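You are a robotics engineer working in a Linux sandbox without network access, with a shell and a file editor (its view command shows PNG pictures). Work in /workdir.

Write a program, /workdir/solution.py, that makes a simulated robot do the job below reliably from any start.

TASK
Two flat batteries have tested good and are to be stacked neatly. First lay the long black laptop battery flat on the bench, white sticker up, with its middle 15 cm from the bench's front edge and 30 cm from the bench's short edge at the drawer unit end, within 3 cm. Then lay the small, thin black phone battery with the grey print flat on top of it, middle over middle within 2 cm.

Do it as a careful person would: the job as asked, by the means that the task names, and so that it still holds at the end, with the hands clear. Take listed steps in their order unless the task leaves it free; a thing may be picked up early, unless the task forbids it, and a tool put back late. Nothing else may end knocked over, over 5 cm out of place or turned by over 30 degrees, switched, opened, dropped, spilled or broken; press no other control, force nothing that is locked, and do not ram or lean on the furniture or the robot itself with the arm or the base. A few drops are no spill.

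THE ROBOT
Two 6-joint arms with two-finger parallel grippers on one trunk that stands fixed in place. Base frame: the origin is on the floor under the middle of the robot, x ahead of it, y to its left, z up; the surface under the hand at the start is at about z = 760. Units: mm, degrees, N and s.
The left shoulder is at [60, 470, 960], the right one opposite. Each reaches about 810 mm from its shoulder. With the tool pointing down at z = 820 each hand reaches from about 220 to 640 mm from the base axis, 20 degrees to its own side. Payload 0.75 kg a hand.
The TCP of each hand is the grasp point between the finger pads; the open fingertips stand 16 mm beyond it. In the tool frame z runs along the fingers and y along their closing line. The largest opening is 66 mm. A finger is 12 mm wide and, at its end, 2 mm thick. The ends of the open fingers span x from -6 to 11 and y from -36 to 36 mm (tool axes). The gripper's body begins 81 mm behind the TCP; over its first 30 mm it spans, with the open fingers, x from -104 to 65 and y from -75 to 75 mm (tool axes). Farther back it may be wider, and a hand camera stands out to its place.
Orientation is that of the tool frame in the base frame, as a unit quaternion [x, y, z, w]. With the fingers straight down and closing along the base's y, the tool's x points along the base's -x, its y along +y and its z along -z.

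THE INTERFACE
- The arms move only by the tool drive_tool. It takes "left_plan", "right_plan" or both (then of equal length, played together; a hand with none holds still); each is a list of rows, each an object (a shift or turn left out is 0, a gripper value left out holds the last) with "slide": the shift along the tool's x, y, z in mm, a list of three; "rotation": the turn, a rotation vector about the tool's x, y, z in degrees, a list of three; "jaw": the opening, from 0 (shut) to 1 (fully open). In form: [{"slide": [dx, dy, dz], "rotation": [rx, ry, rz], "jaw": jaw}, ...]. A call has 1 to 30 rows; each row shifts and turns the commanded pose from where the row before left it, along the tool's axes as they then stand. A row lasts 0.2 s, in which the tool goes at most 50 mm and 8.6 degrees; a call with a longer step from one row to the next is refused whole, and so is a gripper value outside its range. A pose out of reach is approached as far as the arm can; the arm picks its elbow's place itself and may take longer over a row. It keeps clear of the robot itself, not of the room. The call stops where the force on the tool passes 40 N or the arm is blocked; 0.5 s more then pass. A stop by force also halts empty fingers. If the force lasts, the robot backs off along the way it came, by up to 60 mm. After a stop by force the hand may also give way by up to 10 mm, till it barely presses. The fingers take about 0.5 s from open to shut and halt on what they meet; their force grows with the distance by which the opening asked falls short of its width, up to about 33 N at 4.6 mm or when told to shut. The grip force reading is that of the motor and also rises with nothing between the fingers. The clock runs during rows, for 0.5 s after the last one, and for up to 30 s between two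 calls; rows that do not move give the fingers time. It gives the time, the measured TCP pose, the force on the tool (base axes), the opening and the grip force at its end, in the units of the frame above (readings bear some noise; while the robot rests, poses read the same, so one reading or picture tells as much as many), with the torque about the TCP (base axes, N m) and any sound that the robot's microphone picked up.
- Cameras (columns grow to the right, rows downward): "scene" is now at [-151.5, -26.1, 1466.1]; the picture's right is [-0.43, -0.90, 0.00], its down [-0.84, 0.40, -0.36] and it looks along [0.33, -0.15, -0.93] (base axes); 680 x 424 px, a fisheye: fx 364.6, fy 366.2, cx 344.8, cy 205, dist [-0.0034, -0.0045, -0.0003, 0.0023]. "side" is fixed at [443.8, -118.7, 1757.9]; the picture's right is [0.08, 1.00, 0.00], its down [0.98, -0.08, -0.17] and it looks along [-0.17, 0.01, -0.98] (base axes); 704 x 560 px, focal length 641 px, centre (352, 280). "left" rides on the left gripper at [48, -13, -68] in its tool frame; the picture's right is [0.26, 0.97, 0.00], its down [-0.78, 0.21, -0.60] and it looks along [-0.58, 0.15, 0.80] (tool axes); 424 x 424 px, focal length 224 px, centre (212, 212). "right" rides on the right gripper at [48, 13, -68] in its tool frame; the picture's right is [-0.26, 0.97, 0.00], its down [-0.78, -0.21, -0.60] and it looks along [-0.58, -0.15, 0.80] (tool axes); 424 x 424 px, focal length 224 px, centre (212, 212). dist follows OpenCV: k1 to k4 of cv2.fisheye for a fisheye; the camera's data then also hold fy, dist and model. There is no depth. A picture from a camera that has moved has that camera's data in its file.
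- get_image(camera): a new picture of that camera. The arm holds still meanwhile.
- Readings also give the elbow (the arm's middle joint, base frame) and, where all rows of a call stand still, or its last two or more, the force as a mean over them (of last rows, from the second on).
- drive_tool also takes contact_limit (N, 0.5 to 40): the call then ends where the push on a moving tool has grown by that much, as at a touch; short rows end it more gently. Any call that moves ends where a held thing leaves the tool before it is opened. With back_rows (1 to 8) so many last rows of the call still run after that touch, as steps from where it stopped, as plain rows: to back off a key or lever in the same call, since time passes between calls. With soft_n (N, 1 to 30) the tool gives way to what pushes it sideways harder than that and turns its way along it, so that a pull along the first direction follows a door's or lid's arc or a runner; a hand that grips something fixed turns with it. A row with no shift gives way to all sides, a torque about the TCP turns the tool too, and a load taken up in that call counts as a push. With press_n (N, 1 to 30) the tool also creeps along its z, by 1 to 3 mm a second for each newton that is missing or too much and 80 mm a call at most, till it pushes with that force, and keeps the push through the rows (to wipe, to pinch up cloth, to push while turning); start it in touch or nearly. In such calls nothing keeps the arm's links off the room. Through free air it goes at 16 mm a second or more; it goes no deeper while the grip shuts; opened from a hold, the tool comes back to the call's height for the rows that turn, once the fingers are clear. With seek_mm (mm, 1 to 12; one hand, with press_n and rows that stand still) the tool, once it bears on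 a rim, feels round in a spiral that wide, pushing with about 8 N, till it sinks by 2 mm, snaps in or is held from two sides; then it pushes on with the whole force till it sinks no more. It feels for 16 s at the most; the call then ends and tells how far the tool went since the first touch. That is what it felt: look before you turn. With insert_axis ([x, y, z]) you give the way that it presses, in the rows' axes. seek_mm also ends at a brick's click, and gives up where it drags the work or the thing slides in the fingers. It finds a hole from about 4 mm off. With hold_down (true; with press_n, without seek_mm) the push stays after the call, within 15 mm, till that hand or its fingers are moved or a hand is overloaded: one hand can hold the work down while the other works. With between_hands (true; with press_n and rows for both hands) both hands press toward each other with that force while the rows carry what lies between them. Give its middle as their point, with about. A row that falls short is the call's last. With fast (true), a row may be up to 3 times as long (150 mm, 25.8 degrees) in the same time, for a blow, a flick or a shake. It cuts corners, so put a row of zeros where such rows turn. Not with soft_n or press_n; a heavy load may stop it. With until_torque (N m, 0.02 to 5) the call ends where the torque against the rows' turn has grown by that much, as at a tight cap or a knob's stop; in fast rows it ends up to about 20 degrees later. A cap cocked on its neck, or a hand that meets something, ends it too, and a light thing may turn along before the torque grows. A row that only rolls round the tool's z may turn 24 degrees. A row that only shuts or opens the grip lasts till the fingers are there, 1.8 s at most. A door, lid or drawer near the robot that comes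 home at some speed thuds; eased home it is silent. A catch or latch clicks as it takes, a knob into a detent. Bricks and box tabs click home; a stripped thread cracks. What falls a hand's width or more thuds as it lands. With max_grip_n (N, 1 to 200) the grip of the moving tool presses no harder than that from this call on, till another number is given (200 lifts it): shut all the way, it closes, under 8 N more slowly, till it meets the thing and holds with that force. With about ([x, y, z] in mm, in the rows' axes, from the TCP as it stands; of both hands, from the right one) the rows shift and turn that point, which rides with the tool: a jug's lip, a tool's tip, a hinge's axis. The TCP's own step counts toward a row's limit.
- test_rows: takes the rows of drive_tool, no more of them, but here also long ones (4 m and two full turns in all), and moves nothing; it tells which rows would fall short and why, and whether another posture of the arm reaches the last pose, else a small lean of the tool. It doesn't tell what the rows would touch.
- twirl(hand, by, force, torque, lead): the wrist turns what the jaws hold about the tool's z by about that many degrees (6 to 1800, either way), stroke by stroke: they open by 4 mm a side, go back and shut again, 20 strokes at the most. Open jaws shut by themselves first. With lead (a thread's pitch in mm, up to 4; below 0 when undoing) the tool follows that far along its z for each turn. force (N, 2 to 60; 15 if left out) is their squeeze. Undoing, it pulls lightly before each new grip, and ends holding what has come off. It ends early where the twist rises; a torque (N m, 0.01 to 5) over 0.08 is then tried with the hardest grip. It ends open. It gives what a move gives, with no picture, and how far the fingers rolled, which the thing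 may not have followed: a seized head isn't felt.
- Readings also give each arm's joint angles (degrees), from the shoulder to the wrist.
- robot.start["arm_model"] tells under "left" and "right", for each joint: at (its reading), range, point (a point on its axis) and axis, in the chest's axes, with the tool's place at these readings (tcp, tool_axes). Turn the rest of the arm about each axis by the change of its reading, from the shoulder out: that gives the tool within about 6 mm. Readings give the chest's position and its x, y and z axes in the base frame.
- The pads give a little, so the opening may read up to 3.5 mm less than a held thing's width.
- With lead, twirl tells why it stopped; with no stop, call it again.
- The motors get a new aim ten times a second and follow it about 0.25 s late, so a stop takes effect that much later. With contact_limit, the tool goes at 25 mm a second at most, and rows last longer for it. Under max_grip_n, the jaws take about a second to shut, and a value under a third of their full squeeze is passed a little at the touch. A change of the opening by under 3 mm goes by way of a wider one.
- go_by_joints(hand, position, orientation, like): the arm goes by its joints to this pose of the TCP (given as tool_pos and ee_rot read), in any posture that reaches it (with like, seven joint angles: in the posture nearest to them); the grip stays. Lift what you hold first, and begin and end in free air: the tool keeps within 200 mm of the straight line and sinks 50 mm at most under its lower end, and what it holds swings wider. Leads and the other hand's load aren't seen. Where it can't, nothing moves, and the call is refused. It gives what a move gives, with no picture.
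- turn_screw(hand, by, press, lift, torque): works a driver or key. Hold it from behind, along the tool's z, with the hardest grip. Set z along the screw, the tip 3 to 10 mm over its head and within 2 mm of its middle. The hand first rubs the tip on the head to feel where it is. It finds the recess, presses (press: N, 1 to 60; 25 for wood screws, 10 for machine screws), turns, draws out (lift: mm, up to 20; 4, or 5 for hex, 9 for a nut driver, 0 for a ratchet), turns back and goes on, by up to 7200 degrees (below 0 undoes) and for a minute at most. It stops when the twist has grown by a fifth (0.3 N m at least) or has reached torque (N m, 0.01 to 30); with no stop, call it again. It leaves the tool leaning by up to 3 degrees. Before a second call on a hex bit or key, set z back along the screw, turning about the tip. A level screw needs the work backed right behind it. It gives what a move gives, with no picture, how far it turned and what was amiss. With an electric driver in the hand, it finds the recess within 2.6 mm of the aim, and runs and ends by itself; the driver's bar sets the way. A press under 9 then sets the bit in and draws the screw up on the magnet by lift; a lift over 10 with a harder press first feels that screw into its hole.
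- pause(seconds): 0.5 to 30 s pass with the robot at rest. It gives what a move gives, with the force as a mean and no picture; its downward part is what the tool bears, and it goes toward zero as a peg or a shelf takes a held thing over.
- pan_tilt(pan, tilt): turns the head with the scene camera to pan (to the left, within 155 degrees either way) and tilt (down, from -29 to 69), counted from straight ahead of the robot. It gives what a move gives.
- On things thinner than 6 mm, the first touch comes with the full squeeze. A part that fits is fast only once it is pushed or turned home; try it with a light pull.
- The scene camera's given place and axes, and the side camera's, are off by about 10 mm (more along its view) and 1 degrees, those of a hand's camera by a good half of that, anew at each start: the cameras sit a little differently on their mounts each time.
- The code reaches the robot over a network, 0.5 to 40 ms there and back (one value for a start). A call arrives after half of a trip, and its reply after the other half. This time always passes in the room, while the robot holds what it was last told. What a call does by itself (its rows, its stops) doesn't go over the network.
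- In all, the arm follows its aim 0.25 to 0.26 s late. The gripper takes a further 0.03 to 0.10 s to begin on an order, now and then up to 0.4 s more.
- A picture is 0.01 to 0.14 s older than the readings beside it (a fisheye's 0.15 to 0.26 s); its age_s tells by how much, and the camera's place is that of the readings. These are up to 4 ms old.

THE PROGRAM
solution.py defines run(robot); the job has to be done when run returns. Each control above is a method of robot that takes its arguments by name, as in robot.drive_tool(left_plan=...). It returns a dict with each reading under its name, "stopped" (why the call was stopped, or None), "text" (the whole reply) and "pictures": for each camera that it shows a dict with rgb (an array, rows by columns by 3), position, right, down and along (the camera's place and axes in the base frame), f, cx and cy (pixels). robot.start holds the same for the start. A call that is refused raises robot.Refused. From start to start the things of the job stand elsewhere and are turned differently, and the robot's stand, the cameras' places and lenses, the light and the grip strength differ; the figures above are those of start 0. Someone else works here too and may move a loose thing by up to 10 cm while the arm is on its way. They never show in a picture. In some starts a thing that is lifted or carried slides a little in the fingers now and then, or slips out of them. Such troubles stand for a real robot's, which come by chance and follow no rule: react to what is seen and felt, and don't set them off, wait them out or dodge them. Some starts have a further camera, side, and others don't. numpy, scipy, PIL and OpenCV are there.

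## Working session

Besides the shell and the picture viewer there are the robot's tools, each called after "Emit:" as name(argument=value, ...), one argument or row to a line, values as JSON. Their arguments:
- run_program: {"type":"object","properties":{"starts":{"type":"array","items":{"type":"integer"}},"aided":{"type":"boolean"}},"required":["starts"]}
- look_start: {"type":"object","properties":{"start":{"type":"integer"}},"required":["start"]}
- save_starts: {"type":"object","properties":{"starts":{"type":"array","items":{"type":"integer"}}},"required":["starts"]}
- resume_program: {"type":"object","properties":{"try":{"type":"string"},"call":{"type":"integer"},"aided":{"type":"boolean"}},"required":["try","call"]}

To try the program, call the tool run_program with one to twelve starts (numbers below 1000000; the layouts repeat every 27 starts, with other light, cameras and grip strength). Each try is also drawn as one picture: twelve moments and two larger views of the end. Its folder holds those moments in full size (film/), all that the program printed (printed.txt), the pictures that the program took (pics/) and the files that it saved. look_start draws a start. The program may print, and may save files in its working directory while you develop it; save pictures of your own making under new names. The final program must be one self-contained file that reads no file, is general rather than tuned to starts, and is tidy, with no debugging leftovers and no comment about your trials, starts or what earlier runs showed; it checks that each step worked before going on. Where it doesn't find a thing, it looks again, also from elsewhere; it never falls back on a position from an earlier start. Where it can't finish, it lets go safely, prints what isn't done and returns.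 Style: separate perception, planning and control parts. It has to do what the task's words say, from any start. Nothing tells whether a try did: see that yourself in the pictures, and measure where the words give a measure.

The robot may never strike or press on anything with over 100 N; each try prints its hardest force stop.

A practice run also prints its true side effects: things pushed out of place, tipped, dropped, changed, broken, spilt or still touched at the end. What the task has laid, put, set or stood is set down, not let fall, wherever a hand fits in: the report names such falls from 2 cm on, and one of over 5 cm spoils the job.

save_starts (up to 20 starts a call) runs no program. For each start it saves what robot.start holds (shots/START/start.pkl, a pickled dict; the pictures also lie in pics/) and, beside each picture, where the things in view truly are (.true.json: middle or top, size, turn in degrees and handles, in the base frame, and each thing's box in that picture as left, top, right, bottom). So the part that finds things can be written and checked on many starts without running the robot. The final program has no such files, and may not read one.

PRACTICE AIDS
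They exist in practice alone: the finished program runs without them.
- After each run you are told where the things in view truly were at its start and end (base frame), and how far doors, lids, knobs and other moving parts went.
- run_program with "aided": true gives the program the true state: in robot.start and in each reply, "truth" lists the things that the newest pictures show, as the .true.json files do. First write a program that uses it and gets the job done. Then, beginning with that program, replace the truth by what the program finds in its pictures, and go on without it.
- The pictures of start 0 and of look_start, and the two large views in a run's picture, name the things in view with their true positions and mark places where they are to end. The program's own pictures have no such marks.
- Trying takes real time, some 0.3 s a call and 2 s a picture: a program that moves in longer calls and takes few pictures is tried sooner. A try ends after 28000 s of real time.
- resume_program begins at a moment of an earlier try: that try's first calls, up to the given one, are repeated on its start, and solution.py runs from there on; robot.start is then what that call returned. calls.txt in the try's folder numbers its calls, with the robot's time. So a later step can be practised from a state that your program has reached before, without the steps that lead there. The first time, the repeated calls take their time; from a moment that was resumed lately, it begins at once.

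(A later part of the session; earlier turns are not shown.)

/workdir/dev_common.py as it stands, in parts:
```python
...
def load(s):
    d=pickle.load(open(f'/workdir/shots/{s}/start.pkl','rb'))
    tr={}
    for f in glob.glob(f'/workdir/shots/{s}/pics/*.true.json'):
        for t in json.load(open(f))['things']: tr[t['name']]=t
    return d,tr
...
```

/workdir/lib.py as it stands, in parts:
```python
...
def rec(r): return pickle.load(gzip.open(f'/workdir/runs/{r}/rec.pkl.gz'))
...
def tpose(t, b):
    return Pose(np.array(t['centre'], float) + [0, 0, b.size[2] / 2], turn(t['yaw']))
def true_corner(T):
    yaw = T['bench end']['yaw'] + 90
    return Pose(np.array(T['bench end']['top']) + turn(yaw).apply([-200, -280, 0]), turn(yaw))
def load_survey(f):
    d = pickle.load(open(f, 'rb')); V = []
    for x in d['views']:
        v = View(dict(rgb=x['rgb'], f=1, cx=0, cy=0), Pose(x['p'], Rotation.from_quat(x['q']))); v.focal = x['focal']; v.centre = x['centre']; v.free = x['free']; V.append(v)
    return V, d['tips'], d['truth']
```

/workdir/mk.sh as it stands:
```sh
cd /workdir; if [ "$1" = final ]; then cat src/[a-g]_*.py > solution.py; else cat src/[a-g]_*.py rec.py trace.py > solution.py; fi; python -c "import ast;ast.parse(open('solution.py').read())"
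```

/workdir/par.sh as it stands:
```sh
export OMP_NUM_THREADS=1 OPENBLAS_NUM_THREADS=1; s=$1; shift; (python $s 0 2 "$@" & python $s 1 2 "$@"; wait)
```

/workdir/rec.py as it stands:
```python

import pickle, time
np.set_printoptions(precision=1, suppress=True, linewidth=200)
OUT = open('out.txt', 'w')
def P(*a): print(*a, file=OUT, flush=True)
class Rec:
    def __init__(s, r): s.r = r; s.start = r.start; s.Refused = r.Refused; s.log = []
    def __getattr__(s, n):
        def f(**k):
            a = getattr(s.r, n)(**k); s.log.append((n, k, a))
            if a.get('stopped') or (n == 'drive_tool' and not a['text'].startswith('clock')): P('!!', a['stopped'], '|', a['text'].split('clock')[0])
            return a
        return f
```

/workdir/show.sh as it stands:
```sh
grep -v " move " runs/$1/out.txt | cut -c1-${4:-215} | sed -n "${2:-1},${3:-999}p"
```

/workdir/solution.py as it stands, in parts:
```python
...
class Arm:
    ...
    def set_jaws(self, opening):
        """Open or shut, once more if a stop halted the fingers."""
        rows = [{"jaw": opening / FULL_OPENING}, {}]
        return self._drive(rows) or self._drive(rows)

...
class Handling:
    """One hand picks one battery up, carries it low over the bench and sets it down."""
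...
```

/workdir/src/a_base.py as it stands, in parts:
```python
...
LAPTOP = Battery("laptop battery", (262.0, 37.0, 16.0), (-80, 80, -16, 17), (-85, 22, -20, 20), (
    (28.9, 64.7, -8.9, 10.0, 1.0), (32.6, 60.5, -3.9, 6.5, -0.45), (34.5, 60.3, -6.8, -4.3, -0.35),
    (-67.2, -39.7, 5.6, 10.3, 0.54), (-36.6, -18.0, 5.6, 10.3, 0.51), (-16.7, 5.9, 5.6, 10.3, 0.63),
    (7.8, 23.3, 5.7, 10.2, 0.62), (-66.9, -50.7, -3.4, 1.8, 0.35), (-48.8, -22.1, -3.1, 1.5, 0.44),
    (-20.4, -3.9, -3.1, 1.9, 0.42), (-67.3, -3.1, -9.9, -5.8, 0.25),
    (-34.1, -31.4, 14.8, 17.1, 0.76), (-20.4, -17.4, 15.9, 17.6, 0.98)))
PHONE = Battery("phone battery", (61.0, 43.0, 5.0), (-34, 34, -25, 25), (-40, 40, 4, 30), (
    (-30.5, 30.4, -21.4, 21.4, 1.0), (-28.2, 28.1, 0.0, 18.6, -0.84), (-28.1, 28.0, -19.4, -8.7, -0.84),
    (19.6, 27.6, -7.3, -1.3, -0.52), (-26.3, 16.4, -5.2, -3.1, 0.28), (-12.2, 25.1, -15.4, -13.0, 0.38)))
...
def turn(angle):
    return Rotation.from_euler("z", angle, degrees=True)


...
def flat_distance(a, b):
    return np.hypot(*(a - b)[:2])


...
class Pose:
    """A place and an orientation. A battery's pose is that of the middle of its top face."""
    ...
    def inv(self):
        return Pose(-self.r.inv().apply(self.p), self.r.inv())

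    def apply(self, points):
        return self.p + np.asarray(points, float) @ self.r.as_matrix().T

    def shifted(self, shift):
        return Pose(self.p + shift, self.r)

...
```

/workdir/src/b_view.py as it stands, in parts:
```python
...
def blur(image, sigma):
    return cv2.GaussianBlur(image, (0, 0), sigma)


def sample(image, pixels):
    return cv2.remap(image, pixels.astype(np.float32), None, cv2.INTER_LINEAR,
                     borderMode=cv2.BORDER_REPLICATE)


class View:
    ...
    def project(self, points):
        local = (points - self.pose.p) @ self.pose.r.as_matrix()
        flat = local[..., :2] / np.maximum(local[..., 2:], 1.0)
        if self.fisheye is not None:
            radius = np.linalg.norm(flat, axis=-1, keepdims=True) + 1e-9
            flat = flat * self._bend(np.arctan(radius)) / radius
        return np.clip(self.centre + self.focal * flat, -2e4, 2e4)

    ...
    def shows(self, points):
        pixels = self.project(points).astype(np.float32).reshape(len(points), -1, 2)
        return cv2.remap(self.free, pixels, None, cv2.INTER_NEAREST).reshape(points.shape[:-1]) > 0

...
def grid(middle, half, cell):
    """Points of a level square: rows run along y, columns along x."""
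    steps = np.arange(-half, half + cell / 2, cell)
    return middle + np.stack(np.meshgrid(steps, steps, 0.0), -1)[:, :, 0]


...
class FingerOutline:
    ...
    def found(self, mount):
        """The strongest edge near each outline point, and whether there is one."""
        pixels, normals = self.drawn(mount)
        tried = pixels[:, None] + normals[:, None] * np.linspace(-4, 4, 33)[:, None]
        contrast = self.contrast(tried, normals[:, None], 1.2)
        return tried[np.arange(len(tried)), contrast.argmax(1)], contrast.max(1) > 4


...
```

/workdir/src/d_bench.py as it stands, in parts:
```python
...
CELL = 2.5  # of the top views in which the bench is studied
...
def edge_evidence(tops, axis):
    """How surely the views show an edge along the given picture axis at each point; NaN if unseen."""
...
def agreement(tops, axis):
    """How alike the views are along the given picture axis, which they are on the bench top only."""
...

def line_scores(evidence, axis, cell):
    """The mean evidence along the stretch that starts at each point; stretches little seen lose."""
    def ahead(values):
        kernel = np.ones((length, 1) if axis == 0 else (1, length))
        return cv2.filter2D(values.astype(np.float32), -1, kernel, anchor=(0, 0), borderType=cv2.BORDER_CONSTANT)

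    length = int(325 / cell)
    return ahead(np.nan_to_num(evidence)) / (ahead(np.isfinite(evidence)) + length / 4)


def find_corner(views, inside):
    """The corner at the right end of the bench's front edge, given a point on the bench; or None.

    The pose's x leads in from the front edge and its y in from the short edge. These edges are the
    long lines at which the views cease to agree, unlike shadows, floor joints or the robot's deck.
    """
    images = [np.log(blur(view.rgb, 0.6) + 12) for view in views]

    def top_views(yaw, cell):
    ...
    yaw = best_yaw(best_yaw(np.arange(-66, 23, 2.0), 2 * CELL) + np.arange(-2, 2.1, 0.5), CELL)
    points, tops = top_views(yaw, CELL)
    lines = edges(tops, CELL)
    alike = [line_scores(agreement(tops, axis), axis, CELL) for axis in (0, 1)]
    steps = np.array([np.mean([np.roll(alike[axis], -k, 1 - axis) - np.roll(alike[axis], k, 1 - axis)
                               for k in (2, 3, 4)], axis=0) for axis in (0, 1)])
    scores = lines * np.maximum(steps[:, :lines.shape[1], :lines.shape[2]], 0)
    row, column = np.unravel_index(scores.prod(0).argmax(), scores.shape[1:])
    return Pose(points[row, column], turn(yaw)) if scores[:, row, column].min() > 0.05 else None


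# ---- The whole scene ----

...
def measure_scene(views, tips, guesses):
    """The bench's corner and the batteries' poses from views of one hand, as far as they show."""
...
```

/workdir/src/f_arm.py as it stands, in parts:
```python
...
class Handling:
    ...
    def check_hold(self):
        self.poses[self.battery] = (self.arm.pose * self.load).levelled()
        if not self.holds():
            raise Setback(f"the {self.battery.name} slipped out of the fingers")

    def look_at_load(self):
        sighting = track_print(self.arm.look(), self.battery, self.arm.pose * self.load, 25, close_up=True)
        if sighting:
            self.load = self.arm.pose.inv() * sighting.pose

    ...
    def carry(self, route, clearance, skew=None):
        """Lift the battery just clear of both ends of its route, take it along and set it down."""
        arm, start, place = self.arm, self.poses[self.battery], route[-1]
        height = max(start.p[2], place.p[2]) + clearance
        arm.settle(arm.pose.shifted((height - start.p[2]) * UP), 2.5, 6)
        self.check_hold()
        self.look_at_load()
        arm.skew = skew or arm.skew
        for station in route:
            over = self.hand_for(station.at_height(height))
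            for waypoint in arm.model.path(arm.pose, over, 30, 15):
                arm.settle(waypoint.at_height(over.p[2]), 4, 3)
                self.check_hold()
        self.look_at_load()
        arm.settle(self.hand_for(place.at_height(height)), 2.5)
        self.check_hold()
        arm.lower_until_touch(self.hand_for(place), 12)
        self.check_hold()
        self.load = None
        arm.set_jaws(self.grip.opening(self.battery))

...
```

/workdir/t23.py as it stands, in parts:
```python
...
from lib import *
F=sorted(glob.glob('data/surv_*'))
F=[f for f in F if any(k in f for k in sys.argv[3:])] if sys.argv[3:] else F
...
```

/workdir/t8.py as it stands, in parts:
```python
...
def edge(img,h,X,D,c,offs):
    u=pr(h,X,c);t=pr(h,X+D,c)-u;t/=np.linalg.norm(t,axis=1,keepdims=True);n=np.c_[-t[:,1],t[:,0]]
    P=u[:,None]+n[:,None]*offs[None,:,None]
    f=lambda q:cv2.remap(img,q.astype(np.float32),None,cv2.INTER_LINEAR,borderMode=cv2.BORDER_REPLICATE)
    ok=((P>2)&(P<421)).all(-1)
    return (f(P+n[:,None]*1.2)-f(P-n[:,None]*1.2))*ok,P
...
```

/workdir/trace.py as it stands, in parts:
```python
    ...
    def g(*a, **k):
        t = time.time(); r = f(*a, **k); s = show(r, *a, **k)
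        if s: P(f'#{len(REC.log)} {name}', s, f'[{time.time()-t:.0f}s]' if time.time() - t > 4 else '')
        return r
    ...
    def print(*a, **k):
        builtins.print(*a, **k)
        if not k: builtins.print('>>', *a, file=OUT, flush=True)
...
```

Emit:
run_program(
  starts=[16,19,23,25,26,5,8],
  aided=true,
)

```text
start 16: the program ran to its end; ended at 249 s after 172 calls; force stops 0; side effects: none; picture: runs/014_start16/film.png
truly, at the start (base frame, mm): laptop battery middle [553.0, -192.0, 768.0], turned -135.0 degrees; bench end top [537.0, -99.0, 760.0], turned -135.0 degrees; phone battery middle [631.0, 165.0, 762.0], turned 59.0 degrees; print key middle [514.0, -429.0, 831.0], slid to -0.0 (shut 0.0, open 2.0); label printer middle [561.0, -436.0, 802.0], turned -135.0 degrees; red test probe middle [675.0, -201.0, 765.0], turned -138.0 degrees; black test probe middle [690.0, -223.0, 765.0], turned -138.0 degrees; second network plug middle [677.0, 16.0, 765.0], turned -135.0 degrees; black test lead middle [752.0, -203.0, 774.0]; first network plug middle [705.0, 45.0, 765.0], turned -135.0 degrees; blue patch lead middle [707.0, -38.0, 763.0]; black banana plug middle [771.0, -144.0, 795.0], turned 149.0 degrees; red banana plug middle [801.0, -162.0, 795.0], turned 149.0 degrees; usb stick middle [752.0, -433.0, 832.0], turned -135.0 degrees; meter dial middle [808.0, -117.0, 800.0], turned to -60.0 degrees (shut -60.0, open 60.0); white tablet cable usb plug middle [809.0, -230.0, 764.0], turned -120.0 degrees
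truly, at the end (base frame, mm): laptop battery middle [511.0, -43.0, 768.0], turned -136.0 degrees; bench end top [537.0, -99.0, 760.0], turned -135.0 degrees; phone battery middle [511.0, -51.0, 778.0], turned 45.0 degrees
truly, parts that move: print key slides from 0 (shut) to 2 (open) mm: -0 at the start, -0 to -0 on the way, -0 at the end; meter dial turns from -60 (shut) to 60 (open) degrees: -60 at the start, -60 to -60 on the way, -60 at the end; computer power button slides from 0 (shut) to 2 (open) mm: -0 at the start, -0 to -0 on the way, -0 at the end; top drawer slides from 0 (shut) to 400 (open) mm: 0 at the start, 0 to 0 on the way, 0 at the end; cable test key slides from 0 (shut) to 2 (open) mm: -0 at the start, -0 to -0 on the way, -0 at the end; second network plug latch slides from 0 (shut) to 1 (open) mm: -0 at the start, -0 to -0 on the way, -0 at the end; mouse main button slides from 0 (shut) to 1 (open) mm: -0 at the start, -0 to -0 on the way, -0 at the end; mouse wheel turns from 0 (shut) to 360 (open) degrees: 0 at the start, 0 to 0 on the way, 0 at the end
Setback: the laptop battery and the bench's edges were not all seen.
Setback: the laptop battery and the bench's edges were not all seen.
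Setback: the laptop battery was not where it had been seen.
Done: the laptop battery lies 138 mm from the front edge and 300 mm from the short edge, with the phone battery 7 mm off its middle.

start 19: the program ran to its end; ended at 247 s after 166 calls; force stops 0; side effects: none; picture: runs/014_start19/film.png
truly, at the start (base frame, mm): laptop battery middle [553.0, -181.0, 768.0], turned -135.0 degrees; bench end top [537.0, -99.0, 760.0], turned -135.0 degrees; phone battery middle [637.0, 114.0, 762.0], turned 28.0 degrees; print key middle [514.0, -429.0, 831.0], slid to -0.0 (shut 0.0, open 2.0); second network plug middle [677.0, 16.0, 765.0], turned -135.0 degrees
truly, at the end (base frame, mm): laptop battery middle [519.0, -52.0, 768.0], turned -133.0 degrees; bench end top [537.0, -99.0, 760.0], turned -135.0 degrees; phone battery middle [519.0, -56.0, 778.0], turned -43.0 degrees; print key middle [514.0, -429.0, 831.0], slid to -0.0 (shut 0.0, open 2.0)
truly, parts that move: print key slides from 0 (shut) to 2 (open) mm: -0 at the start, -0 to -0 on the way, -0 at the end; computer power button slides from 0 (shut) to 2 (open) mm: -0 at the start, -0 to -0 on the way, -0 at the end; meter dial turns from -60 (shut) to 60 (open) degrees: -60 at the start, -60 to -60 on the way, -60 at the end; top drawer slides from 0 (shut) to 400 (open) mm: 0 at the start, 0 to 0 on the way, 0 at the end; cable test key slides from 0 (shut) to 2 (open) mm: -0 at the start, -0 to -0 on the way, -0 at the end; second network plug latch slides from 0 (shut) to 1 (open) mm: -0 at the start, -0 to -0 on the way, -0 at the end; first network plug latch slides from 0 (shut) to 1 (open) mm: -0 at the start, -0 to -0 on the way, -0 at the end;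 mouse menu button slides from 0 (shut) to 1 (open) mm: -0 at the start, -0 to -0 on the way, -0 at the end
Setback: the phone battery was not where it had been seen.
Done: the laptop battery lies 152 mm from the front edge and 297 mm from the short edge, with the phone battery 3 mm off its middle.

start 23: the program ran to its end; ended at 173 s after 123 calls; force stops 0; side effects: none; picture: runs/014_start23/film.png
truly, at the start (base frame, mm): laptop battery middle [576.0, -199.0, 768.0], turned -135.0 degrees; bench end top [537.0, -99.0, 760.0], turned -135.0 degrees; phone battery middle [632.0, 126.0, 762.0], turned 41.0 degrees; print key middle [514.0, -429.0, 831.0], slid to -0.0 (shut 0.0, open 2.0); label printer middle [561.0, -436.0, 802.0], turned -135.0 degrees; red test probe middle [675.0, -201.0, 765.0], turned -138.0 degrees; black test probe middle [690.0, -223.0, 765.0], turned -138.0 degrees; computer power button middle [667.0, -434.0, 796.0], slid to -0.0 (shut 0.0, open 2.0); black test lead middle [752.0, -203.0, 774.0]; blue patch lead middle [707.0, -38.0, 763.0]; second network plug middle [677.0, 16.0, 765.0], turned -135.0 degrees; usb stick middle [752.0, -433.0, 832.0], turned -135.0 degrees; first network plug middle [705.0, 45.0, 765.0], turned -135.0 degrees; meter dial middle [808.0, -117.0, 800.0], turned to -60.0 degrees (shut -60.0, open 60.0)
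truly, at the end (base frame, mm): laptop battery middle [512.0, -45.0, 768.0], turned -137.0 degrees; bench end top [537.0, -99.0, 760.0], turned -135.0 degrees; phone battery middle [515.0, -53.0, 778.0], turned 48.0 degrees; print key middle [514.0, -429.0, 831.0], slid to -0.0 (shut 0.0, open 2.0)
truly, parts that move: print key slides from 0 (shut) to 2 (open) mm: -0 at the start, -0 to -0 on the way, -0 at the end; computer power button slides from 0 (shut) to 2 (open) mm: -0 at the start, -0 to -0 on the way, -0 at the end; meter dial turns from -60 (shut) to 60 (open) degrees: -60 at the start, -60 to -60 on the way, -60 at the end; top drawer slides from 0 (shut) to 400 (open) mm: 0 at the start, 0 to 0 on the way, 0 at the end; cable test key slides from 0 (shut) to 2 (open) mm: -0 at the start, -0 to -0 on the way, -0 at the end; mouse main button slides from 0 (shut) to 1 (open) mm: -0 at the start, -0 to -0 on the way, -0 at the end; mouse menu button slides from 0 (shut) to 1 (open) mm: -0 at the start, -0 to -0 on the way, -0 at the end
Done: the laptop battery lies 142 mm from the front edge and 298 mm from the short edge, with the phone battery 9 mm off its middle.

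start 25: the program ran to its end; ended at 173 s after 124 calls; force stops 0; side effects: none; picture: runs/014_start25/film.png
truly, at the start (base frame, mm): laptop battery middle [547.0, -186.0, 768.0], turned -135.0 degrees; bench end top [537.0, -99.0, 760.0], turned -135.0 degrees; phone battery middle [630.0, 101.0, 762.0], turned -157.0 degrees; print key middle [514.0, -429.0, 831.0], slid to -0.0 (shut 0.0, open 2.0); label printer middle [561.0, -436.0, 802.0], turned -135.0 degrees; red test probe middle [675.0, -201.0, 765.0], turned -138.0 degrees; black test probe middle [690.0, -223.0, 765.0], turned -138.0 degrees; second network plug middle [677.0, 16.0, 765.0], turned -135.0 degrees; computer power button middle [667.0, -434.0, 796.0], slid to -0.0 (shut 0.0, open 2.0); blue patch lead middle [707.0, -38.0, 763.0]; black test lead middle [752.0, -203.0, 774.0]
truly, at the end (base frame, mm): laptop battery middle [515.0, -45.0, 768.0], turned -137.0 degrees; bench end top [537.0, -99.0, 760.0], turned -135.0 degrees; phone battery middle [517.0, -51.0, 778.0], turned -135.0 degrees; print key middle [514.0, -429.0, 831.0], slid to -0.0 (shut 0.0, open 2.0)
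truly, parts that move: print key slides from 0 (shut) to 2 (open) mm: -0 at the start, -0 to -0 on the way, -0 at the end; computer power button slides from 0 (shut) to 2 (open) mm: -0 at the start, -0 to -0 on the way, -0 at the end; meter dial turns from -60 (shut) to 60 (open) degrees: -60 at the start, -60 to -60 on the way, -60 at the end; top drawer slides from 0 (shut) to 400 (open) mm: 0 at the start, 0 to 0 on the way, 0 at the end; cable test key slides from 0 (shut) to 2 (open) mm: -0 at the start, -0 to -0 on the way, -0 at the end; second network plug latch slides from 0 (shut) to 1 (open) mm: -0 at the start, -0 to -0 on the way, -0 at the end; mouse main button slides from 0 (shut) to 1 (open) mm: -0 at the start, -0 to -0 on the way, -0 at the end
Done: the laptop battery lies 145 mm from the front edge and 300 mm from the short edge, with the phone battery 6 mm off its middle.

start 26: the program ran to its end; ended at 175 s after 127 calls; force stops 0; side effects: none; picture: runs/014_start26/film.png
truly, at the start (base frame, mm): laptop battery middle [569.0, -206.0, 768.0], turned -135.0 degrees; bench end top [537.0, -99.0, 760.0], turned -135.0 degrees; phone battery middle [608.0, 116.0, 762.0], turned -80.0 degrees; print key middle [514.0, -429.0, 831.0], slid to -0.0 (shut 0.0, open 2.0); label printer middle [561.0, -436.0, 802.0], turned -135.0 degrees; red test probe middle [675.0, -201.0, 765.0], turned -138.0 degrees; black test probe middle [690.0, -223.0, 765.0], turned -138.0 degrees; second network plug middle [677.0, 16.0, 765.0], turned -135.0 degrees
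truly, at the end (base frame, mm): laptop battery middle [522.0, -48.0, 768.0], turned -138.0 degrees; bench end top [537.0, -99.0, 760.0], turned -135.0 degrees; phone battery middle [523.0, -53.0, 778.0], turned -136.0 degrees; print key middle [514.0, -429.0, 831.0], slid to -0.0 (shut 0.0, open 2.0)
truly, parts that move: print key slides from 0 (shut) to 2 (open) mm: -0 at the start, -0 to -0 on the way, -0 at the end; computer power button slides from 0 (shut) to 2 (open) mm: -0 at the start, -0 to -0 on the way, -0 at the end; meter dial turns from -60 (shut) to 60 (open) degrees: -60 at the start, -60 to -60 on the way, -60 at the end; top drawer slides from 0 (shut) to 400 (open) mm: 0 at the start, 0 to 0 on the way, 0 at the end; cable test key slides from 0 (shut) to 2 (open) mm: -0 at the start, -0 to -0 on the way, -0 at the end; second network plug latch slides from 0 (shut) to 1 (open) mm: -0 at the start, -0 to -0 on the way, -0 at the end; first network plug latch slides from 0 (shut) to 1 (open) mm: -0 at the start, -0 to -0 on the way, -0 at the end; mouse main button slides from 0 (shut) to 1 (open) mm: -0 at the start, -0 to -0 on the way, -0 at the end
Done: the laptop battery lies 150 mm from the front edge and 300 mm from the short edge, with the phone battery 6 mm off its middle.

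start 5: the program ran to its end; ended at 201 s after 160 calls; force stops 0; side effects: none; picture: runs/014_start5/film.png
truly, at the start (base frame, mm): laptop battery middle [500.0, -203.0, 768.0], turned -90.0 degrees; bench end top [400.0, -140.0, 760.0], turned -90.0 degrees; phone battery middle [316.0, 91.0, 762.0], turned -119.0 degrees; first network plug middle [417.0, 80.0, 765.0], turned -90.0 degrees; second network plug middle [417.0, 40.0, 765.0], turned -90.0 degrees; blue patch lead middle [477.0, 23.0, 763.0]; blue memory bundle middle [506.0, 162.0, 785.0], turned -114.0 degrees; print key middle [617.0, -390.0, 831.0], slid to -0.0 (shut 0.0, open 2.0); green memory bundle middle [520.0, 185.0, 770.0], turned -126.0 degrees; clear memory tray middle [522.0, 183.0, 768.0], turned -126.0 degrees; cable test key middle [562.0, 156.0, 785.0], slid to -0.0 (shut 0.0, open 2.0); red test lead middle [587.0, 104.0, 788.0]; label printer middle [655.0, -362.0, 802.0], turned -90.0 degrees; meter dial middle [604.0, 38.0, 800.0], turned to -60.0 degrees (shut -60.0, open 60.0); black banana plug middle [596.0, -7.0, 795.0], turned -166.0 degrees; multimeter middle [602.0, 44.0, 778.0], turned -166.0 degrees
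truly, at the end (base frame, mm): laptop battery middle [352.0, -117.0, 768.0], turned -91.0 degrees; bench end top [400.0, -140.0, 760.0], turned -90.0 degrees; phone battery middle [352.0, -115.0, 778.0], turned -91.0 degrees; monitor panel middle [746.0, 407.0, 950.0], turned to -0.0 degrees (shut 0.0, open 15.0)
truly, parts that move: print key slides from 0 (shut) to 2 (open) mm: -0 at the start, -0 to -0 on the way, -0 at the end; cable test key slides from 0 (shut) to 2 (open) mm: -0 at the start, -0 to -0 on the way, -0 at the end; meter dial turns from -60 (shut) to 60 (open) degrees: -60 at the start, -60 to -60 on the way, -60 at the end; computer power button slides from 0 (shut) to 2 (open) mm: -0 at the start, -0 to -0 on the way, -0 at the end; monitor panel turns from 0 (shut) to 15 (open) degrees: -0 at the start, -0 to -0 on the way, -0 at the end; mouse main button slides from 0 (shut) to 1 (open) mm: -0 at the start, -0 to -0 on the way, -0 at the end; mouse menu button slides from 0 (shut) to 1 (open) mm: -0 at the start, -0 to -0 on the way, -0 at the end; first network plug latch slides from 0 (shut) to 1 (open) mm: -0 at the start, -0 to -0 on the way, -0 at the end
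Setback: the laptop battery slipped out of the fingers.
Done: the laptop battery lies 148 mm from the front edge and 300 mm from the short edge, with the phone battery 4 mm off its middle.

start 8: the program ran to its end; ended at 179 s after 133 calls; force stops 0; side effects: none; picture: runs/014_start8/film.png
truly, at the start (base frame, mm): laptop battery middle [545.0, -194.0, 768.0], turned -135.0 degrees; bench end top [537.0, -99.0, 760.0], turned -135.0 degrees; phone battery middle [632.0, 132.0, 762.0], turned -4.0 degrees; print key middle [514.0, -429.0, 831.0], slid to -0.0 (shut 0.0, open 2.0); label printer middle [561.0, -436.0, 802.0], turned -135.0 degrees; red test probe middle [675.0, -201.0, 765.0], turned -138.0 degrees; black test probe middle [690.0, -223.0, 765.0], turned -138.0 degrees; computer power button middle [667.0, -434.0, 796.0], slid to -0.0 (shut 0.0, open 2.0); blue patch lead middle [707.0, -38.0, 763.0]; second network plug middle [677.0, 16.0, 765.0], turned -135.0 degrees; black test lead middle [752.0, -203.0, 774.0]; black banana plug middle [771.0, -143.0, 795.0], turned 149.0 degrees
truly, at the end (base frame, mm): laptop battery middle [523.0, -48.0, 768.0], turned -135.0 degrees; bench end top [537.0, -99.0, 760.0], turned -135.0 degrees; phone battery middle [522.0, -53.0, 778.0], turned -45.0 degrees; print key middle [514.0, -429.0, 831.0], slid to -0.0 (shut 0.0, open 2.0)
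truly, parts that move: print key slides from 0 (shut) to 2 (open) mm: -0 at the start, -0 to -0 on the way, -0 at the end; computer power button slides from 0 (shut) to 2 (open) mm: -0 at the start, -0 to -0 on the way, -0 at the end; meter dial turns from -60 (shut) to 60 (open) degrees: -60 at the start, -60 to -60 on the way, -60 at the end; top drawer slides from 0 (shut) to 400 (open) mm: 0 at the start, 0 to 0 on the way, 0 at the end; cable test key slides from 0 (shut) to 2 (open) mm: -0 at the start, -0 to -0 on the way, -0 at the end; second network plug latch slides from 0 (shut) to 1 (open) mm: -0 at the start, -0 to -0 on the way, -0 at the end; mouse main button slides from 0 (shut) to 1 (open) mm: -0 at the start, -0 to -0 on the way, -0 at the end; first network plug latch slides from 0 (shut) to 1 (open) mm: -0 at the start, -0 to -0 on the way, -0 at the end
Done: the laptop battery lies 155 mm from the front edge and 302 mm from the short edge, with the phone battery 5 mm off its middle.
```

```bash
cd /workdir; sh show.sh 014_start16 1 200 200 | grep -v "observe"; echo; tail -32 runs/014_start23/out.txt | cut -c1-190
```

```text
#5 calibrate_mount [ 44.2 -11.2 -69.8] 0.98 
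#10 calibrate_mount [ 55.2  16.3 -63.1] 0.98 
#21 measure_scene [None, {laptop: ([ 554.7 -202.   776. ] y-134.8 t0.0), phone : ([631.8 153.5 765. ] y59.1 t0.0)}] T[553.0, -192.0, 768.0] y-135 t0 T[631.0, 165.0, 762.0] y59 t0 [11s]
>> Setback: the laptop battery and the bench's edges were not all seen.
#29 measure_scene [None, {laptop: ([ 554.3 -202.9  776. ] y-134.7 t0.0), phone : ([631.2 151.1 765. ] y58.9 t0.0)}] T[553.0, -192.0, 768.0] y-135 t0 T[631.0, 165.0, 762.0] y59 t0 [7s]
>> Setback: the laptop battery and the bench's edges were not all seen.
#37 measure_scene [([ 202.9 -168.2  760. ] y-44.5 t0.0), {laptop: ([ 553.3 -200.5  776. ] y-134.4 t0.0), phone : ([627.8 155.8 765. ] y59.4 t0.0)}] uv [272.5 222.5  16. ] T[553.0, -192.0, 768.0] y-135
#37 measure_scene uverr [-4.6 -3.1] [5s]
#37 choose_grip Grip(side='right', heading=180, lean=18, twist=180, back=0) spare 104 52 place ([520.2 -59.3 776. ] y45.5 t0.0) 
#47 set_jaws r 66.0 -> 66.0 at [ 549.9 -199.5  832. ] 
>> Setback: the laptop battery was not where it had been seen.
#56 measure_scene [([ 201.2 -168.9  760. ] y-44.0 t0.0), {laptop: ([ 506.8 -251.9  776. ] y-134.5 t0.0), phone : ([628.1 156.2 765. ] y59.4 t0.0)}] uv [277.5 152.5  16. ] T[505.0, -243.0, 768.0] y-135
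#56 measure_scene uverr [-1.7 -3. ] [6s]
#56 choose_grip Grip(side='right', heading=180, lean=16, twist=180, back=0) spare 161 46 place ([517.5 -57.3 776. ] y46.0 t0.0) 
#72 set_jaws r 0 -> 36.5 at [ 501.2 -244.3  757.4] 
#75 look_at_load load [ -3.2  -0.3 -12.1] [179.8  15.   -0. ] s0.95 at ([ 500.  -244.6  784.4] y-131.4 t0.8) T[502.0, -240.0, 783.0] y-135 t0 
#84 look_at_load load [-2.1 -0.1 -8.5] [179.8  15.3   0.2] s0.94 at ([514.8 -52.5 779.9] y-134.2 t0.7) T[511.0, -44.0, 778.0] y-136 t2 
#93 lower_until_touch err [0.5 0.5 4.2] [17s]
#94 set_jaws r 59.0 -> 58.5 at [514.2 -52.  764. ] 
#96 set_jaws r 66.0 -> 65.5 at [513.1 -53.5 798.6] 
#105 measure_scene [([ 204.  -172.5  760. ] y-44.5 t0.0), {laptop: ([514.2 -56.7 776. ] y-135.6 t0.0), phone : ([628.2 150.9 765. ] y59.6 t0.0)}] uv [140. 300.  16.] T[512.0, -44.0, 768.0] y-136 t0 T[
#105 measure_scene uverr [-3.4 -1.2] [4s]
#105 choose_grip Grip(side='left', heading=270, lean=34, twist=180, back=0) spare 72 28 place ([514.2 -56.7 781. ] y-135.6 t0.0) 
#112 set_jaws l 66.0 -> 66.0 at [513.  -46.1 813. ] 
#130 lower_until_touch err [ 0.3 -1.4  1.4] [10s]
#132 set_jaws l 0 -> 59.8 at [634.9 170.1 765.3] 
#136 look_at_load load [ 0.3  0.2 -1.7] [-89.9  34.4   0.5] s0.97 at ([634.6 171.4 797.4] y60.5 t0.6) T[632.0, 164.0, 793.0] y60 t0 
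#148 look_at_load load [ 2.1  0.5 -2.6] [-88.8  39.3   0.8] s0.96 at ([511.  -39.2 797.3] y43.3 t4.8) T[510.0, -47.0, 792.0] y44 t5 
#157 lower_until_touch err [ 1.4 -0.4  1.2] [19s]
#158 set_jaws l 66.0 -> 66.0 at [515.5 -44.1 782.2] 
#161 set_jaws l 66.0 -> 66.0 at [514.6 -46.3 829.9] 
#171 measure_scene [([ 204.3 -172.2  760. ] y-45.0 t0.0), {laptop: ([513.6 -57.3 776. ] y-136.0 t0.0), phone : ([514.  -64.6 781. ] y45.9 t0.0)}] uv [137.5 300.   16. ] T[511.0, -43.0, 768.0] y-136 t0
#171 measure_scene uverr [-4.5 -1.2] [10s]
>> Done: the laptop battery lies 138 mm from the front edge and 300 mm from the short edge, with the phone battery 7 mm off its middle.

#84 move    l at [633.4 128.9 759.2] err [-0.5  0.3  0.9] F [-20.3, 8.8, 6.6] w 65.9 
#85 move    l at [634.6 128.7 759.4] err [0.7 0.1 3.2] F [-23.1, 10.9, 9.0] w 65.7 
#86 move    l at [635.4 128.4 759.1] err [ 1.5 -0.3  2.7] F [-13.1, 6.7, 10.5] w 65.7 
#88 lower_until_touch err [ 1.5 -0.3  1.3] [14s]
#89 observe phone  ([633.9 128.7 760.3] y39.0 t0.0) s0.97 tip-top [ 1.2  0.9 -1.2] hand [-89.6  32.6   0.2] skew [ 0.  -3.6  0. ] T[632.0, 126.0, 762.0] y41 t0 
#90 set_jaws l 0 -> 59.9 at [636.1 128.8 759.1] 
#91 move    l at [631.1 131.5 772.3] err [ -5.    2.8 -17. ] F [15.0, -7.0, -8.2] w 59.9 [4s]
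#92 move    l at [636.7 128.9 790.2] err [0.6 0.2 0.9] F [15.3, -7.4, -7.0] w 59.9 
#93 look_at_load load [ 2.7  0.2 -5.7] [-87.3  34.1   1.2] s0.95 at ([633.4 133.2 793.5] y37.1 t1.4) T[635.0, 127.0, 794.0] y41 t1 
#94 move    l at [616.1 110.8 788.2] err [1.5 0.5 0.9] F [26.6, -12.4, -6.8] w 59.9 
#95 move    l at [593.   92.1 786.6] err [ 0.6  0.5 -0.6] F [22.8, -14.1, -7.0] w 59.9 
#96 move    l at [569.9  73.6 788. ] err [-0.4  0.6  0.8] F [21.7, -14.2, -7.2] w 59.9 [5s]
#97 move    l at [548.1  54.3 788.1] err [ 0.  -0.1  0.9] F [19.5, -15.5, -6.9] w 59.9 
#98 move    l at [526.8  37.2 785.9] err [ 0.9  1.5 -1.3] F [19.1, -15.5, -7.9] w 59.9 
#99 move    l at [504.4  16.4 785.9] err [ 0.6 -0.7 -1.3] F [6.2, -5.5, -7.5] w 59.9 
#100 move    l at [482.5  -2.5 789.9] err [ 0.9 -0.9  2.6] F [14.7, -16.4, -8.6] w 59.9 
#101 move    l at [500.9 -24.9 797.2] err [-0.2 -3.  10. ] F [-17.1, 17.7, 1.9] w 59.9 [5s]
#102 move    l at [500.9 -22.6 786.6] err [-0.1 -0.7 -0.6] F [1.6, -3.1, 5.2] w 59.9 
#103 move    l at [520.2 -40.9 787.5] err [0.5 0.4 0.3] F [-19.9, 23.5, 2.1] w 59.9 
#104 look_at_load load [ 4.2  0.2 -8.2] [-85.4  35.3   2.2] s0.95 at ([514.3 -35.4 792. ] y42.4 t1.9) T[513.0, -50.0, 792.0] y46 t2 
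#105 move    l at [521.8 -42.  785.2] err [-0.1  0.8 -1. ] F [-0.7, 1.2, 4.9] w 59.9 
#106 move    l at [521.9 -40.7 776.2] err [ 0.1  2.1 -2. ] F [-8.8, 11.9, 5.3] w 59.9 
#107 move    l at [523.  -44.2 776.1] err [ 1.1 -1.4  2.9] F [4.0, -2.9, 4.8] w 59.9 
#108 move    l at [522.7 -43.9 776. ] err [ 0.8 -1.1  2.9] F [-11.3, 14.8, 5.7] w 59.9 
#108 lower_until_touch err [ 0.8 -1.1  4.8] [9s]
#109 set_jaws l 66.0 -> 65.8 at [522.4 -43.2 775.4] 
#110 move    l at [519.1 -39.  799.2] err [ -3.3   4.1 -21.2] F [0.1, 0.2, -8.3] w 66.0 
#111 move    l at [521.5 -43.1 819.9] err [-0.8  0.  -0.4] F [13.4, -17.2, -6.3] w 66.0 
#112 set_jaws l 66.0 -> 66.0 at [521.6 -43.1 820.4] 
#122 measure_scene [([ 196.2 -167.   760. ] y-43.0 t0.0), {laptop: ([503.4 -46.6 776. ] y-135.3 t0.0), phone : ([507.9 -54.5 781. ] y49.5 t0.0)}] uv [142.5 297.5  16. ] T[512.0, -45.0, 768.0
#122 measure_scene uverr [-1.6 -3. ] [7s]
>> Done: the laptop battery lies 142 mm from the front edge and 298 mm from the short edge, with the phone battery 9 mm off its middle.
```

```bash
cd /workdir; cat > t30.py <<'E'
from lib import *
import sys
r=sys.argv[1]; idx=[int(a) for a in sys.argv[2:]]
st,log=rec(r); ims=[]
for i in idx:
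    n,k,x=log[i-1]; p=list(x['pictures'].values())[0]; ims.append(np.asarray(p['rgb'],np.uint8)); print(i,n,k,p.get('age_s'))
cv2.imwrite('viz/t30.png',np.hstack(ims)[...,::-1])
E
python t30.py 014_start23 89 93 104
```

```text
89 get_image {'camera': 'left'} 0.019
93 get_image {'camera': 'left'} 0.044
104 get_image {'camera': 'left'} 0.046
```

View /workdir/viz/t30.png

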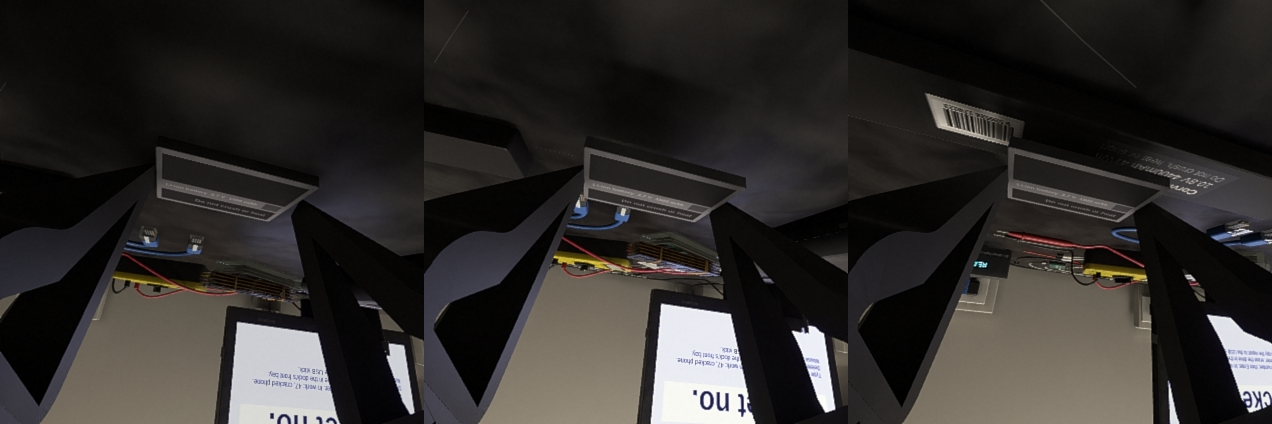

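```bash
cd /workdir; python - <<'E'
p='src/f_arm.py'; s=open(p).read()
a='''        self.check_hold()
        self.look_at_load()
        arm.skew = skew or arm.skew
'''
assert a in s
s=s.replace(a,'''        self.check_hold()
        arm.skew = skew or arm.skew
''')
open(p,'w').write(s)
E
for d in runs/013_* runs/014_*; do for f in $d/surv_*.pkl; do b=$(basename $f); cp $f data/surv_$(basename $d)_${b#surv_}; done; done
cat > t31.py <<'E'
from lib import *
import inspect
src=open('src/d_bench.py').read()
a=src.index('def find_corner'); b=src.index('# ---- The whole scene')
exec(src[a:b].replace("    return Pose(points[row, column], turn(yaw)) if","    global DBG; DBG=(points,tops,lines,steps,scores,row,column,yaw)\n    return Pose(points[row, column], turn(yaw)) if"))
F=[f for f in sorted(glob.glob('data/surv_*')) if any(k in f for k in sys.argv[3:])]
for f in F[int(sys.argv[1])::int(sys.argv[2])]:
    V,tips,T=load_survey(f); d=pickle.load(open(f,'rb')); G={b:Pose(d['guesses'][b.name][0],turn(d['guesses'][b.name][1])) for b in (LAPTOP,PHONE)}
    DBG=None
    c,P=measure_scene(V,tips,G); C=true_corner(T); B=tpose(T[LAPTOP.name],LAPTOP)
    if DBG is None: print(f,'no align'); continue
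    points,tops,lines,steps,scores,row,column,yaw=DBG
    c2=Pose(points[row,column],turn(yaw))
    print(f[10:-4],c is not None,(c2.inv().apply(P[LAPTOP].p)-C.inv().apply(B.p))[:2],yaw,'lines',lines[:,row,column],'steps',steps[:,row,column],'sc',scores[:,row,column].round(3),flush=True)
    ims=[]
    for im,sh in tops:
        x=np.clip((im-im[sh].mean())/im[sh].std()*60+128,0,255).astype(np.uint8)*sh[...,None]; x=np.ascontiguousarray(x); cv2.circle(x,(int(column),int(row)),4,(0,0,255),1); ims.append(x)
    cv2.imwrite(f'viz/c_{f[10:-4]}.png',np.hstack(ims))
E
sh par.sh t31.py 014_start16 008_start3 011_start25_082
```

```text
data/surv_011_start25_082.pkl no align
data/surv_014_start16_029.pkl no align
data/surv_014_start16_056.pkl no align
data/surv_014_start16_171.pkl no alignTraceback (most recent call last):
  File "/workdir/t31.py", line 8, in <module>
    V,tips,T=load_survey(f); d=pickle.load(open(f,'rb')); G={b:Pose(d['guesses'][b.name][0],turn(d['guesses'][b.name][1])) for b in (LAPTOP,PHONE)}
                                                                    ~^^^^^^^^^^^
KeyError: 'guesses'
```

```bash
cd /workdir; python - <<'E'
s=open('t31.py').read()
s=s.replace("F=[f for","import lib; lib.find_corner=find_corner\nF=[f for")
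s=s.replace("G={b:Pose(d['guesses'][b.name][0],turn(d['guesses'][b.name][1])) for b in (LAPTOP,PHONE)}","G={b:Pose(d['guesses'][b.name][0],turn(d['guesses'][b.name][1])) if 'guesses' in d else tpose(T[b.name],b) for b in (LAPTOP,PHONE)}")
open('t31.py','w').write(s)
E
sh par.sh t31.py 014_start16 008_start3 011_start25_082
```

```text
008_start3_000 False [-11.   4.] -6.5 lines [0.09 0.11] steps [0.32 0.51] sc [0.03 0.06]
011_start25_082 False [  0.2  -19.42] 1.0 lines [0.15 0.23] steps [0.17 0.12] sc [0.03 0.03]
014_start16_029 False [-227.07    9.45] -36.0 lines [0.07 0.13] steps [0.18 0.4 ] sc [0.01 0.05]
014_start16_021 False [ 22.93 -13.05] -37.0 lines [0.07 0.12] steps [0.22 0.31] sc [0.01 0.04]
014_start16_037 True [-4.57 -3.05] -44.5 lines [0.6  0.47] steps [0.43 0.57] sc [0.26 0.27]
014_start16_056 True [-1.7  -3.05] -44.0 lines [0.6 0.5] steps [0.47 0.57] sc [0.28 0.29]
014_start16_105 True [-3.43 -1.21] -44.5 lines [0.62 0.45] steps [0.46 0.56] sc [0.28 0.25]
014_start16_171 True [-4.52 -1.21] -45.0 lines [0.61 0.41] steps [0.45 0.57] sc [0.28 0.23]
```

```bash
cd /workdir; python -c "
import cv2,numpy as np
cv2.imwrite('viz/t31.png',np.vstack([cv2.imread(f'viz/c_{n}.png') for n in ('014_start16_021','014_start16_029','014_start16_037')]))"
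```

```text
(no output)
```

View /workdir/viz/t31.png

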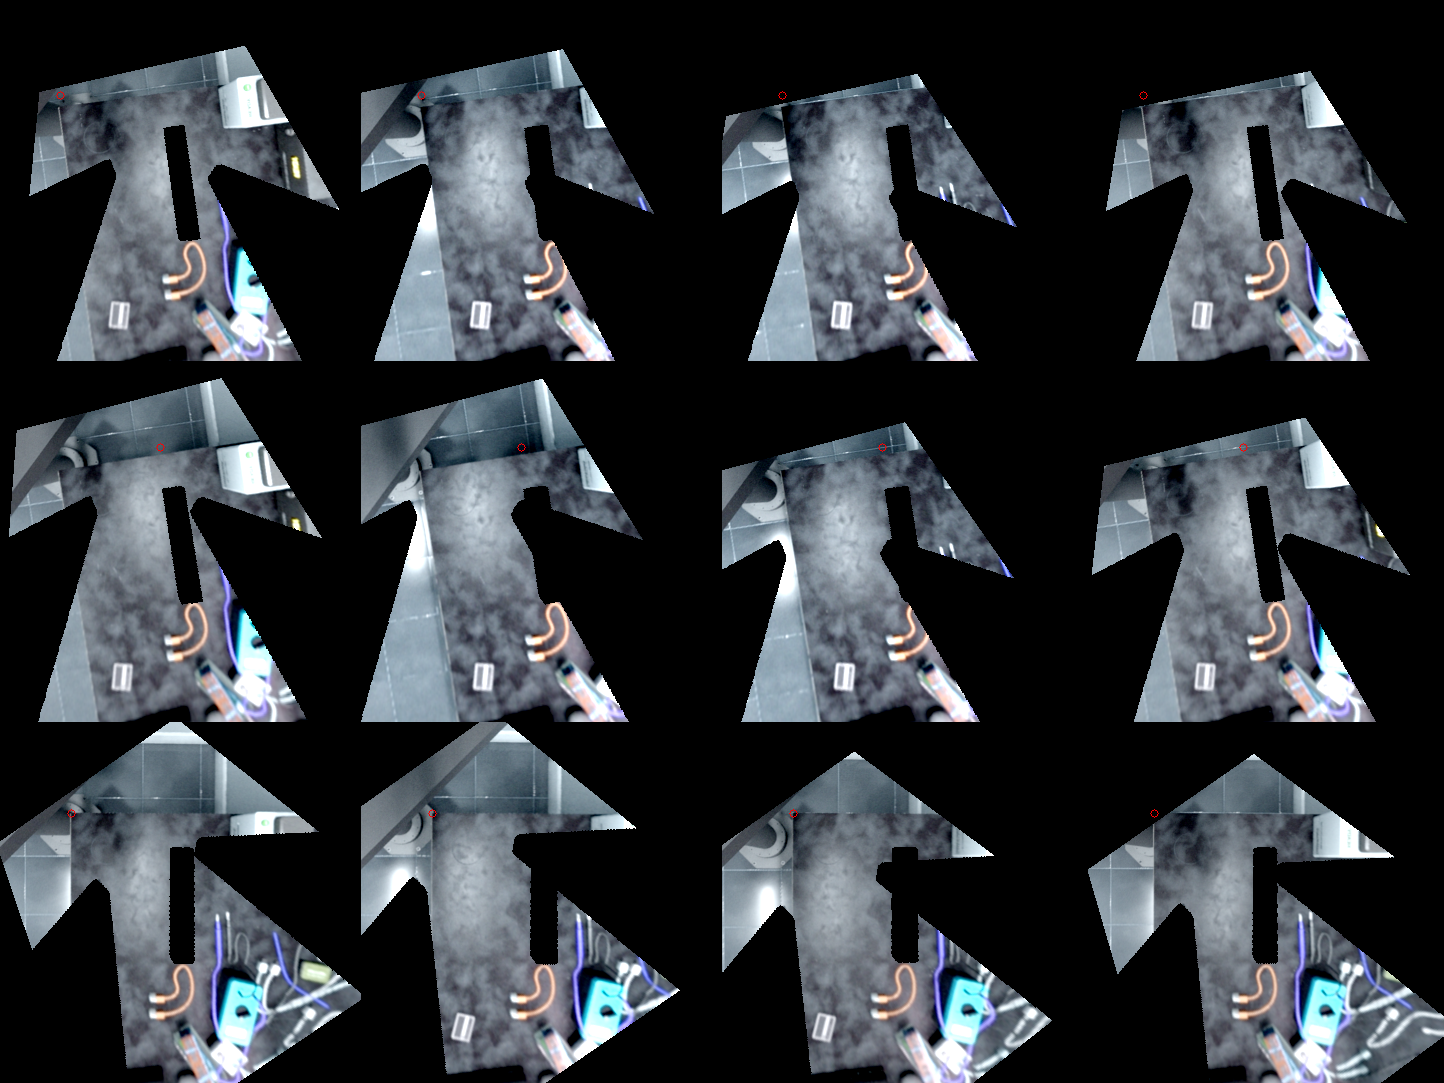

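```bash
cd /workdir; python - <<'E'
p='src/d_bench.py'; s=open(p).read()
a=s.index('def line_scores'); b=s.index('# ---- The whole scene')
s=s[:a]+'''def line_scores(evidence, axis):
    """The mean evidence along the stretch that starts at each point; stretches little seen lose."""
    def ahead(values):
        kernel = np.ones((length, 1) if axis == 0 else (1, length))
        return cv2.filter2D(values.astype(np.float32), -1, kernel, anchor=(0, 0),
                            borderType=cv2.BORDER_CONSTANT)

    length = int(325 / CELL)
    return ahead(np.nan_to_num(evidence)) / (ahead(np.isfinite(evidence)) + length / 4)


def bench_edge_scores(tops, axis):
    """How surely one of the bench's edges runs from each point along the given picture axis.

    It is a long line at which the views cease to agree, unlike a shadow or a joint in the floor.
    """
    alike = line_scores(agreement(tops, axis), axis)
    step = np.mean([np.roll(alike, -k, 1 - axis) - np.roll(alike, k, 1 - axis) for k in (2, 3, 4)], axis=0)
    return line_scores(edge_evidence(tops, axis), axis) * np.maximum(step, 0)


def find_corner(views, inside):
    """The corner at the right end of the bench's front edge, given a point on the bench; or None.

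    The pose's x leads in from the front edge and its y in from the short edge.
    """
    images = [np.log(blur(view.rgb, 0.6) + 12) for view in views]

    def best_corner(yaw):
        points = Pose(inside, turn(yaw)).apply(grid(np.array([-70.0, -70.0, 0.0]), 380, CELL))
        tops = [(sample(image, view.project(points)), view.shows(points))
                for view, image in zip(views, images)]
        before = int(420 / CELL)
        scores = np.array([bench_edge_scores(tops, axis)[:before, :before] for axis in (0, 1)])
        row, column = np.unravel_index(scores.prod(0).argmax(), scores.shape[1:])
        return Pose(points[row, column], turn(yaw)), scores[:, row, column]

    def best_of(yaws):
        return max(map(best_corner, yaws), key=lambda found: found[1].prod())

    rough, _ = best_of(np.arange(-66, 23, 1.5))
    corner, scores = best_of(rough.yaw + np.arange(-1, 1.1, 0.5))
    return corner if scores.min() > 0.06 else None


'''+s[b:]
open(p,'w').write(s)
E
cat > t23.py <<'E'
# full measure_scene on all saved surveys
from lib import *
import lib
src=open('src/d_bench.py').read()
a=src.index('def find_corner'); b=src.index('# ---- The whole scene')
exec(src[a:b].replace("    return corner if","    global DBG; DBG=scores\n    return corner if")); lib.find_corner=find_corner
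F=sorted(glob.glob('data/surv_*'))
F=[f for f in F if any(k in f for k in sys.argv[3:])] if sys.argv[3:] else F
for f in F[int(sys.argv[1])::int(sys.argv[2])]:
    V,tips,T=load_survey(f); G={b:tpose(T[b.name],b).shifted(np.array([8,-8,0])) for b in (LAPTOP,PHONE)}
    DBG=None
    t=time.time(); c,P=measure_scene(V,tips,G); C=true_corner(T); B=tpose(T[LAPTOP.name],LAPTOP); Q=tpose(T[PHONE.name],PHONE)
    e1=(c.inv().apply(P[LAPTOP].p)-C.inv().apply(B.p))[:2] if c else None
    e2=(P[LAPTOP].inv().apply(P[PHONE].p)-B.inv().apply(Q.p))[:2] if len(P)==2 else None
    bad=e1 is None or e2 is None or abs(e1[:2]).max()>6 or abs(e2[:2]).max()>(3 if flat_distance(B.p,Q.p)<40 else 10)
    print('BAD' if bad else 'ok ',f[10:-4],e1,e2,DBG,'%.0fs'%(time.time()-t),flush=True)
E
sh par.sh t23.py 014_start16 008_start3 011_start25_082
```

```text
ok  011_start25_082 [-2.3  -1.92] [0.86 4.3 ] [0.14 0.18] 9s
ok  008_start3_000 [-3.5 -1. ] [-0.56  3.72] [0.29 0.24] 11s
ok  014_start16_029 [-4.57 -3.05] [2.34 2.24] [0.23 0.2 ] 11s
ok  014_start16_021 [-2.07 -3.05] [0.46 1.9 ] [0.17 0.25] 10s
ok  014_start16_056 [-1.7  -3.05] [ 2.43 -1.36] [0.28 0.29] 11s
ok  014_start16_037 [-2.07 -3.05] [0.24 1.72] [0.27 0.26] 11s
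ok  014_start16_105 [-3.43 -1.21] [ 4.24 -1.06] [0.28 0.25] 10s
ok  014_start16_171 [-2.02 -1.21] [-0.71 -0.22] [0.29 0.24] 13s
```

```bash
cd /workdir; sh par.sh t23.py > t23_new.txt 2>&1; grep -c ok t23_new.txt; grep -v "^ok" t23_new.txt; python - <<'E'
import re,numpy as np
r=[[np.array(g.split(),float) for g in re.findall(r'\[(.*?)\]',l)] for l in open('/workdir/t23_new.txt') if l.count('[')==3]
r=np.array(r); print(r[:,0].mean(0),r[:,0].std(0),abs(r[:,0]).max(0),np.percentile(r[:,2].min(1),[0,5,50]))
E
```

```text
Still running in the background as job /tmp/bash_jobs.1000/cc09a5e83289 (pid 5045).
```

```bash
cd /workdir; cat /tmp/bash_jobs.1000/cc09a5e83289/stdout
cat > drop.py <<'E'

# dev only: lets the phone battery fall once on the laptop battery's edge, to exercise the recovery
_check = Handling.check_hold
DROPPED = []
def check_hold(h):
    if h.battery is PHONE and not DROPPED:
        o = h.poses[LAPTOP].inv().apply((h.arm.pose * h.load).p)
        if abs(o[0]) < 100 and 20 < abs(o[1]) < 34:
            DROPPED.append(1); P('DROP at', o); h.arm.set_jaws(66); h.arm.set_jaws(0)
    _check(h)
Handling.check_hold = check_hold
E
sh mk.sh; cat drop.py >> solution.py; python -c "import ast;ast.parse(open('solution.py').read())"
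```

```text
110
[-2.33463636 -2.38436364] [1.55482865 1.65603773] [5.45 5.83] [0.1    0.1445 0.2   ]
```

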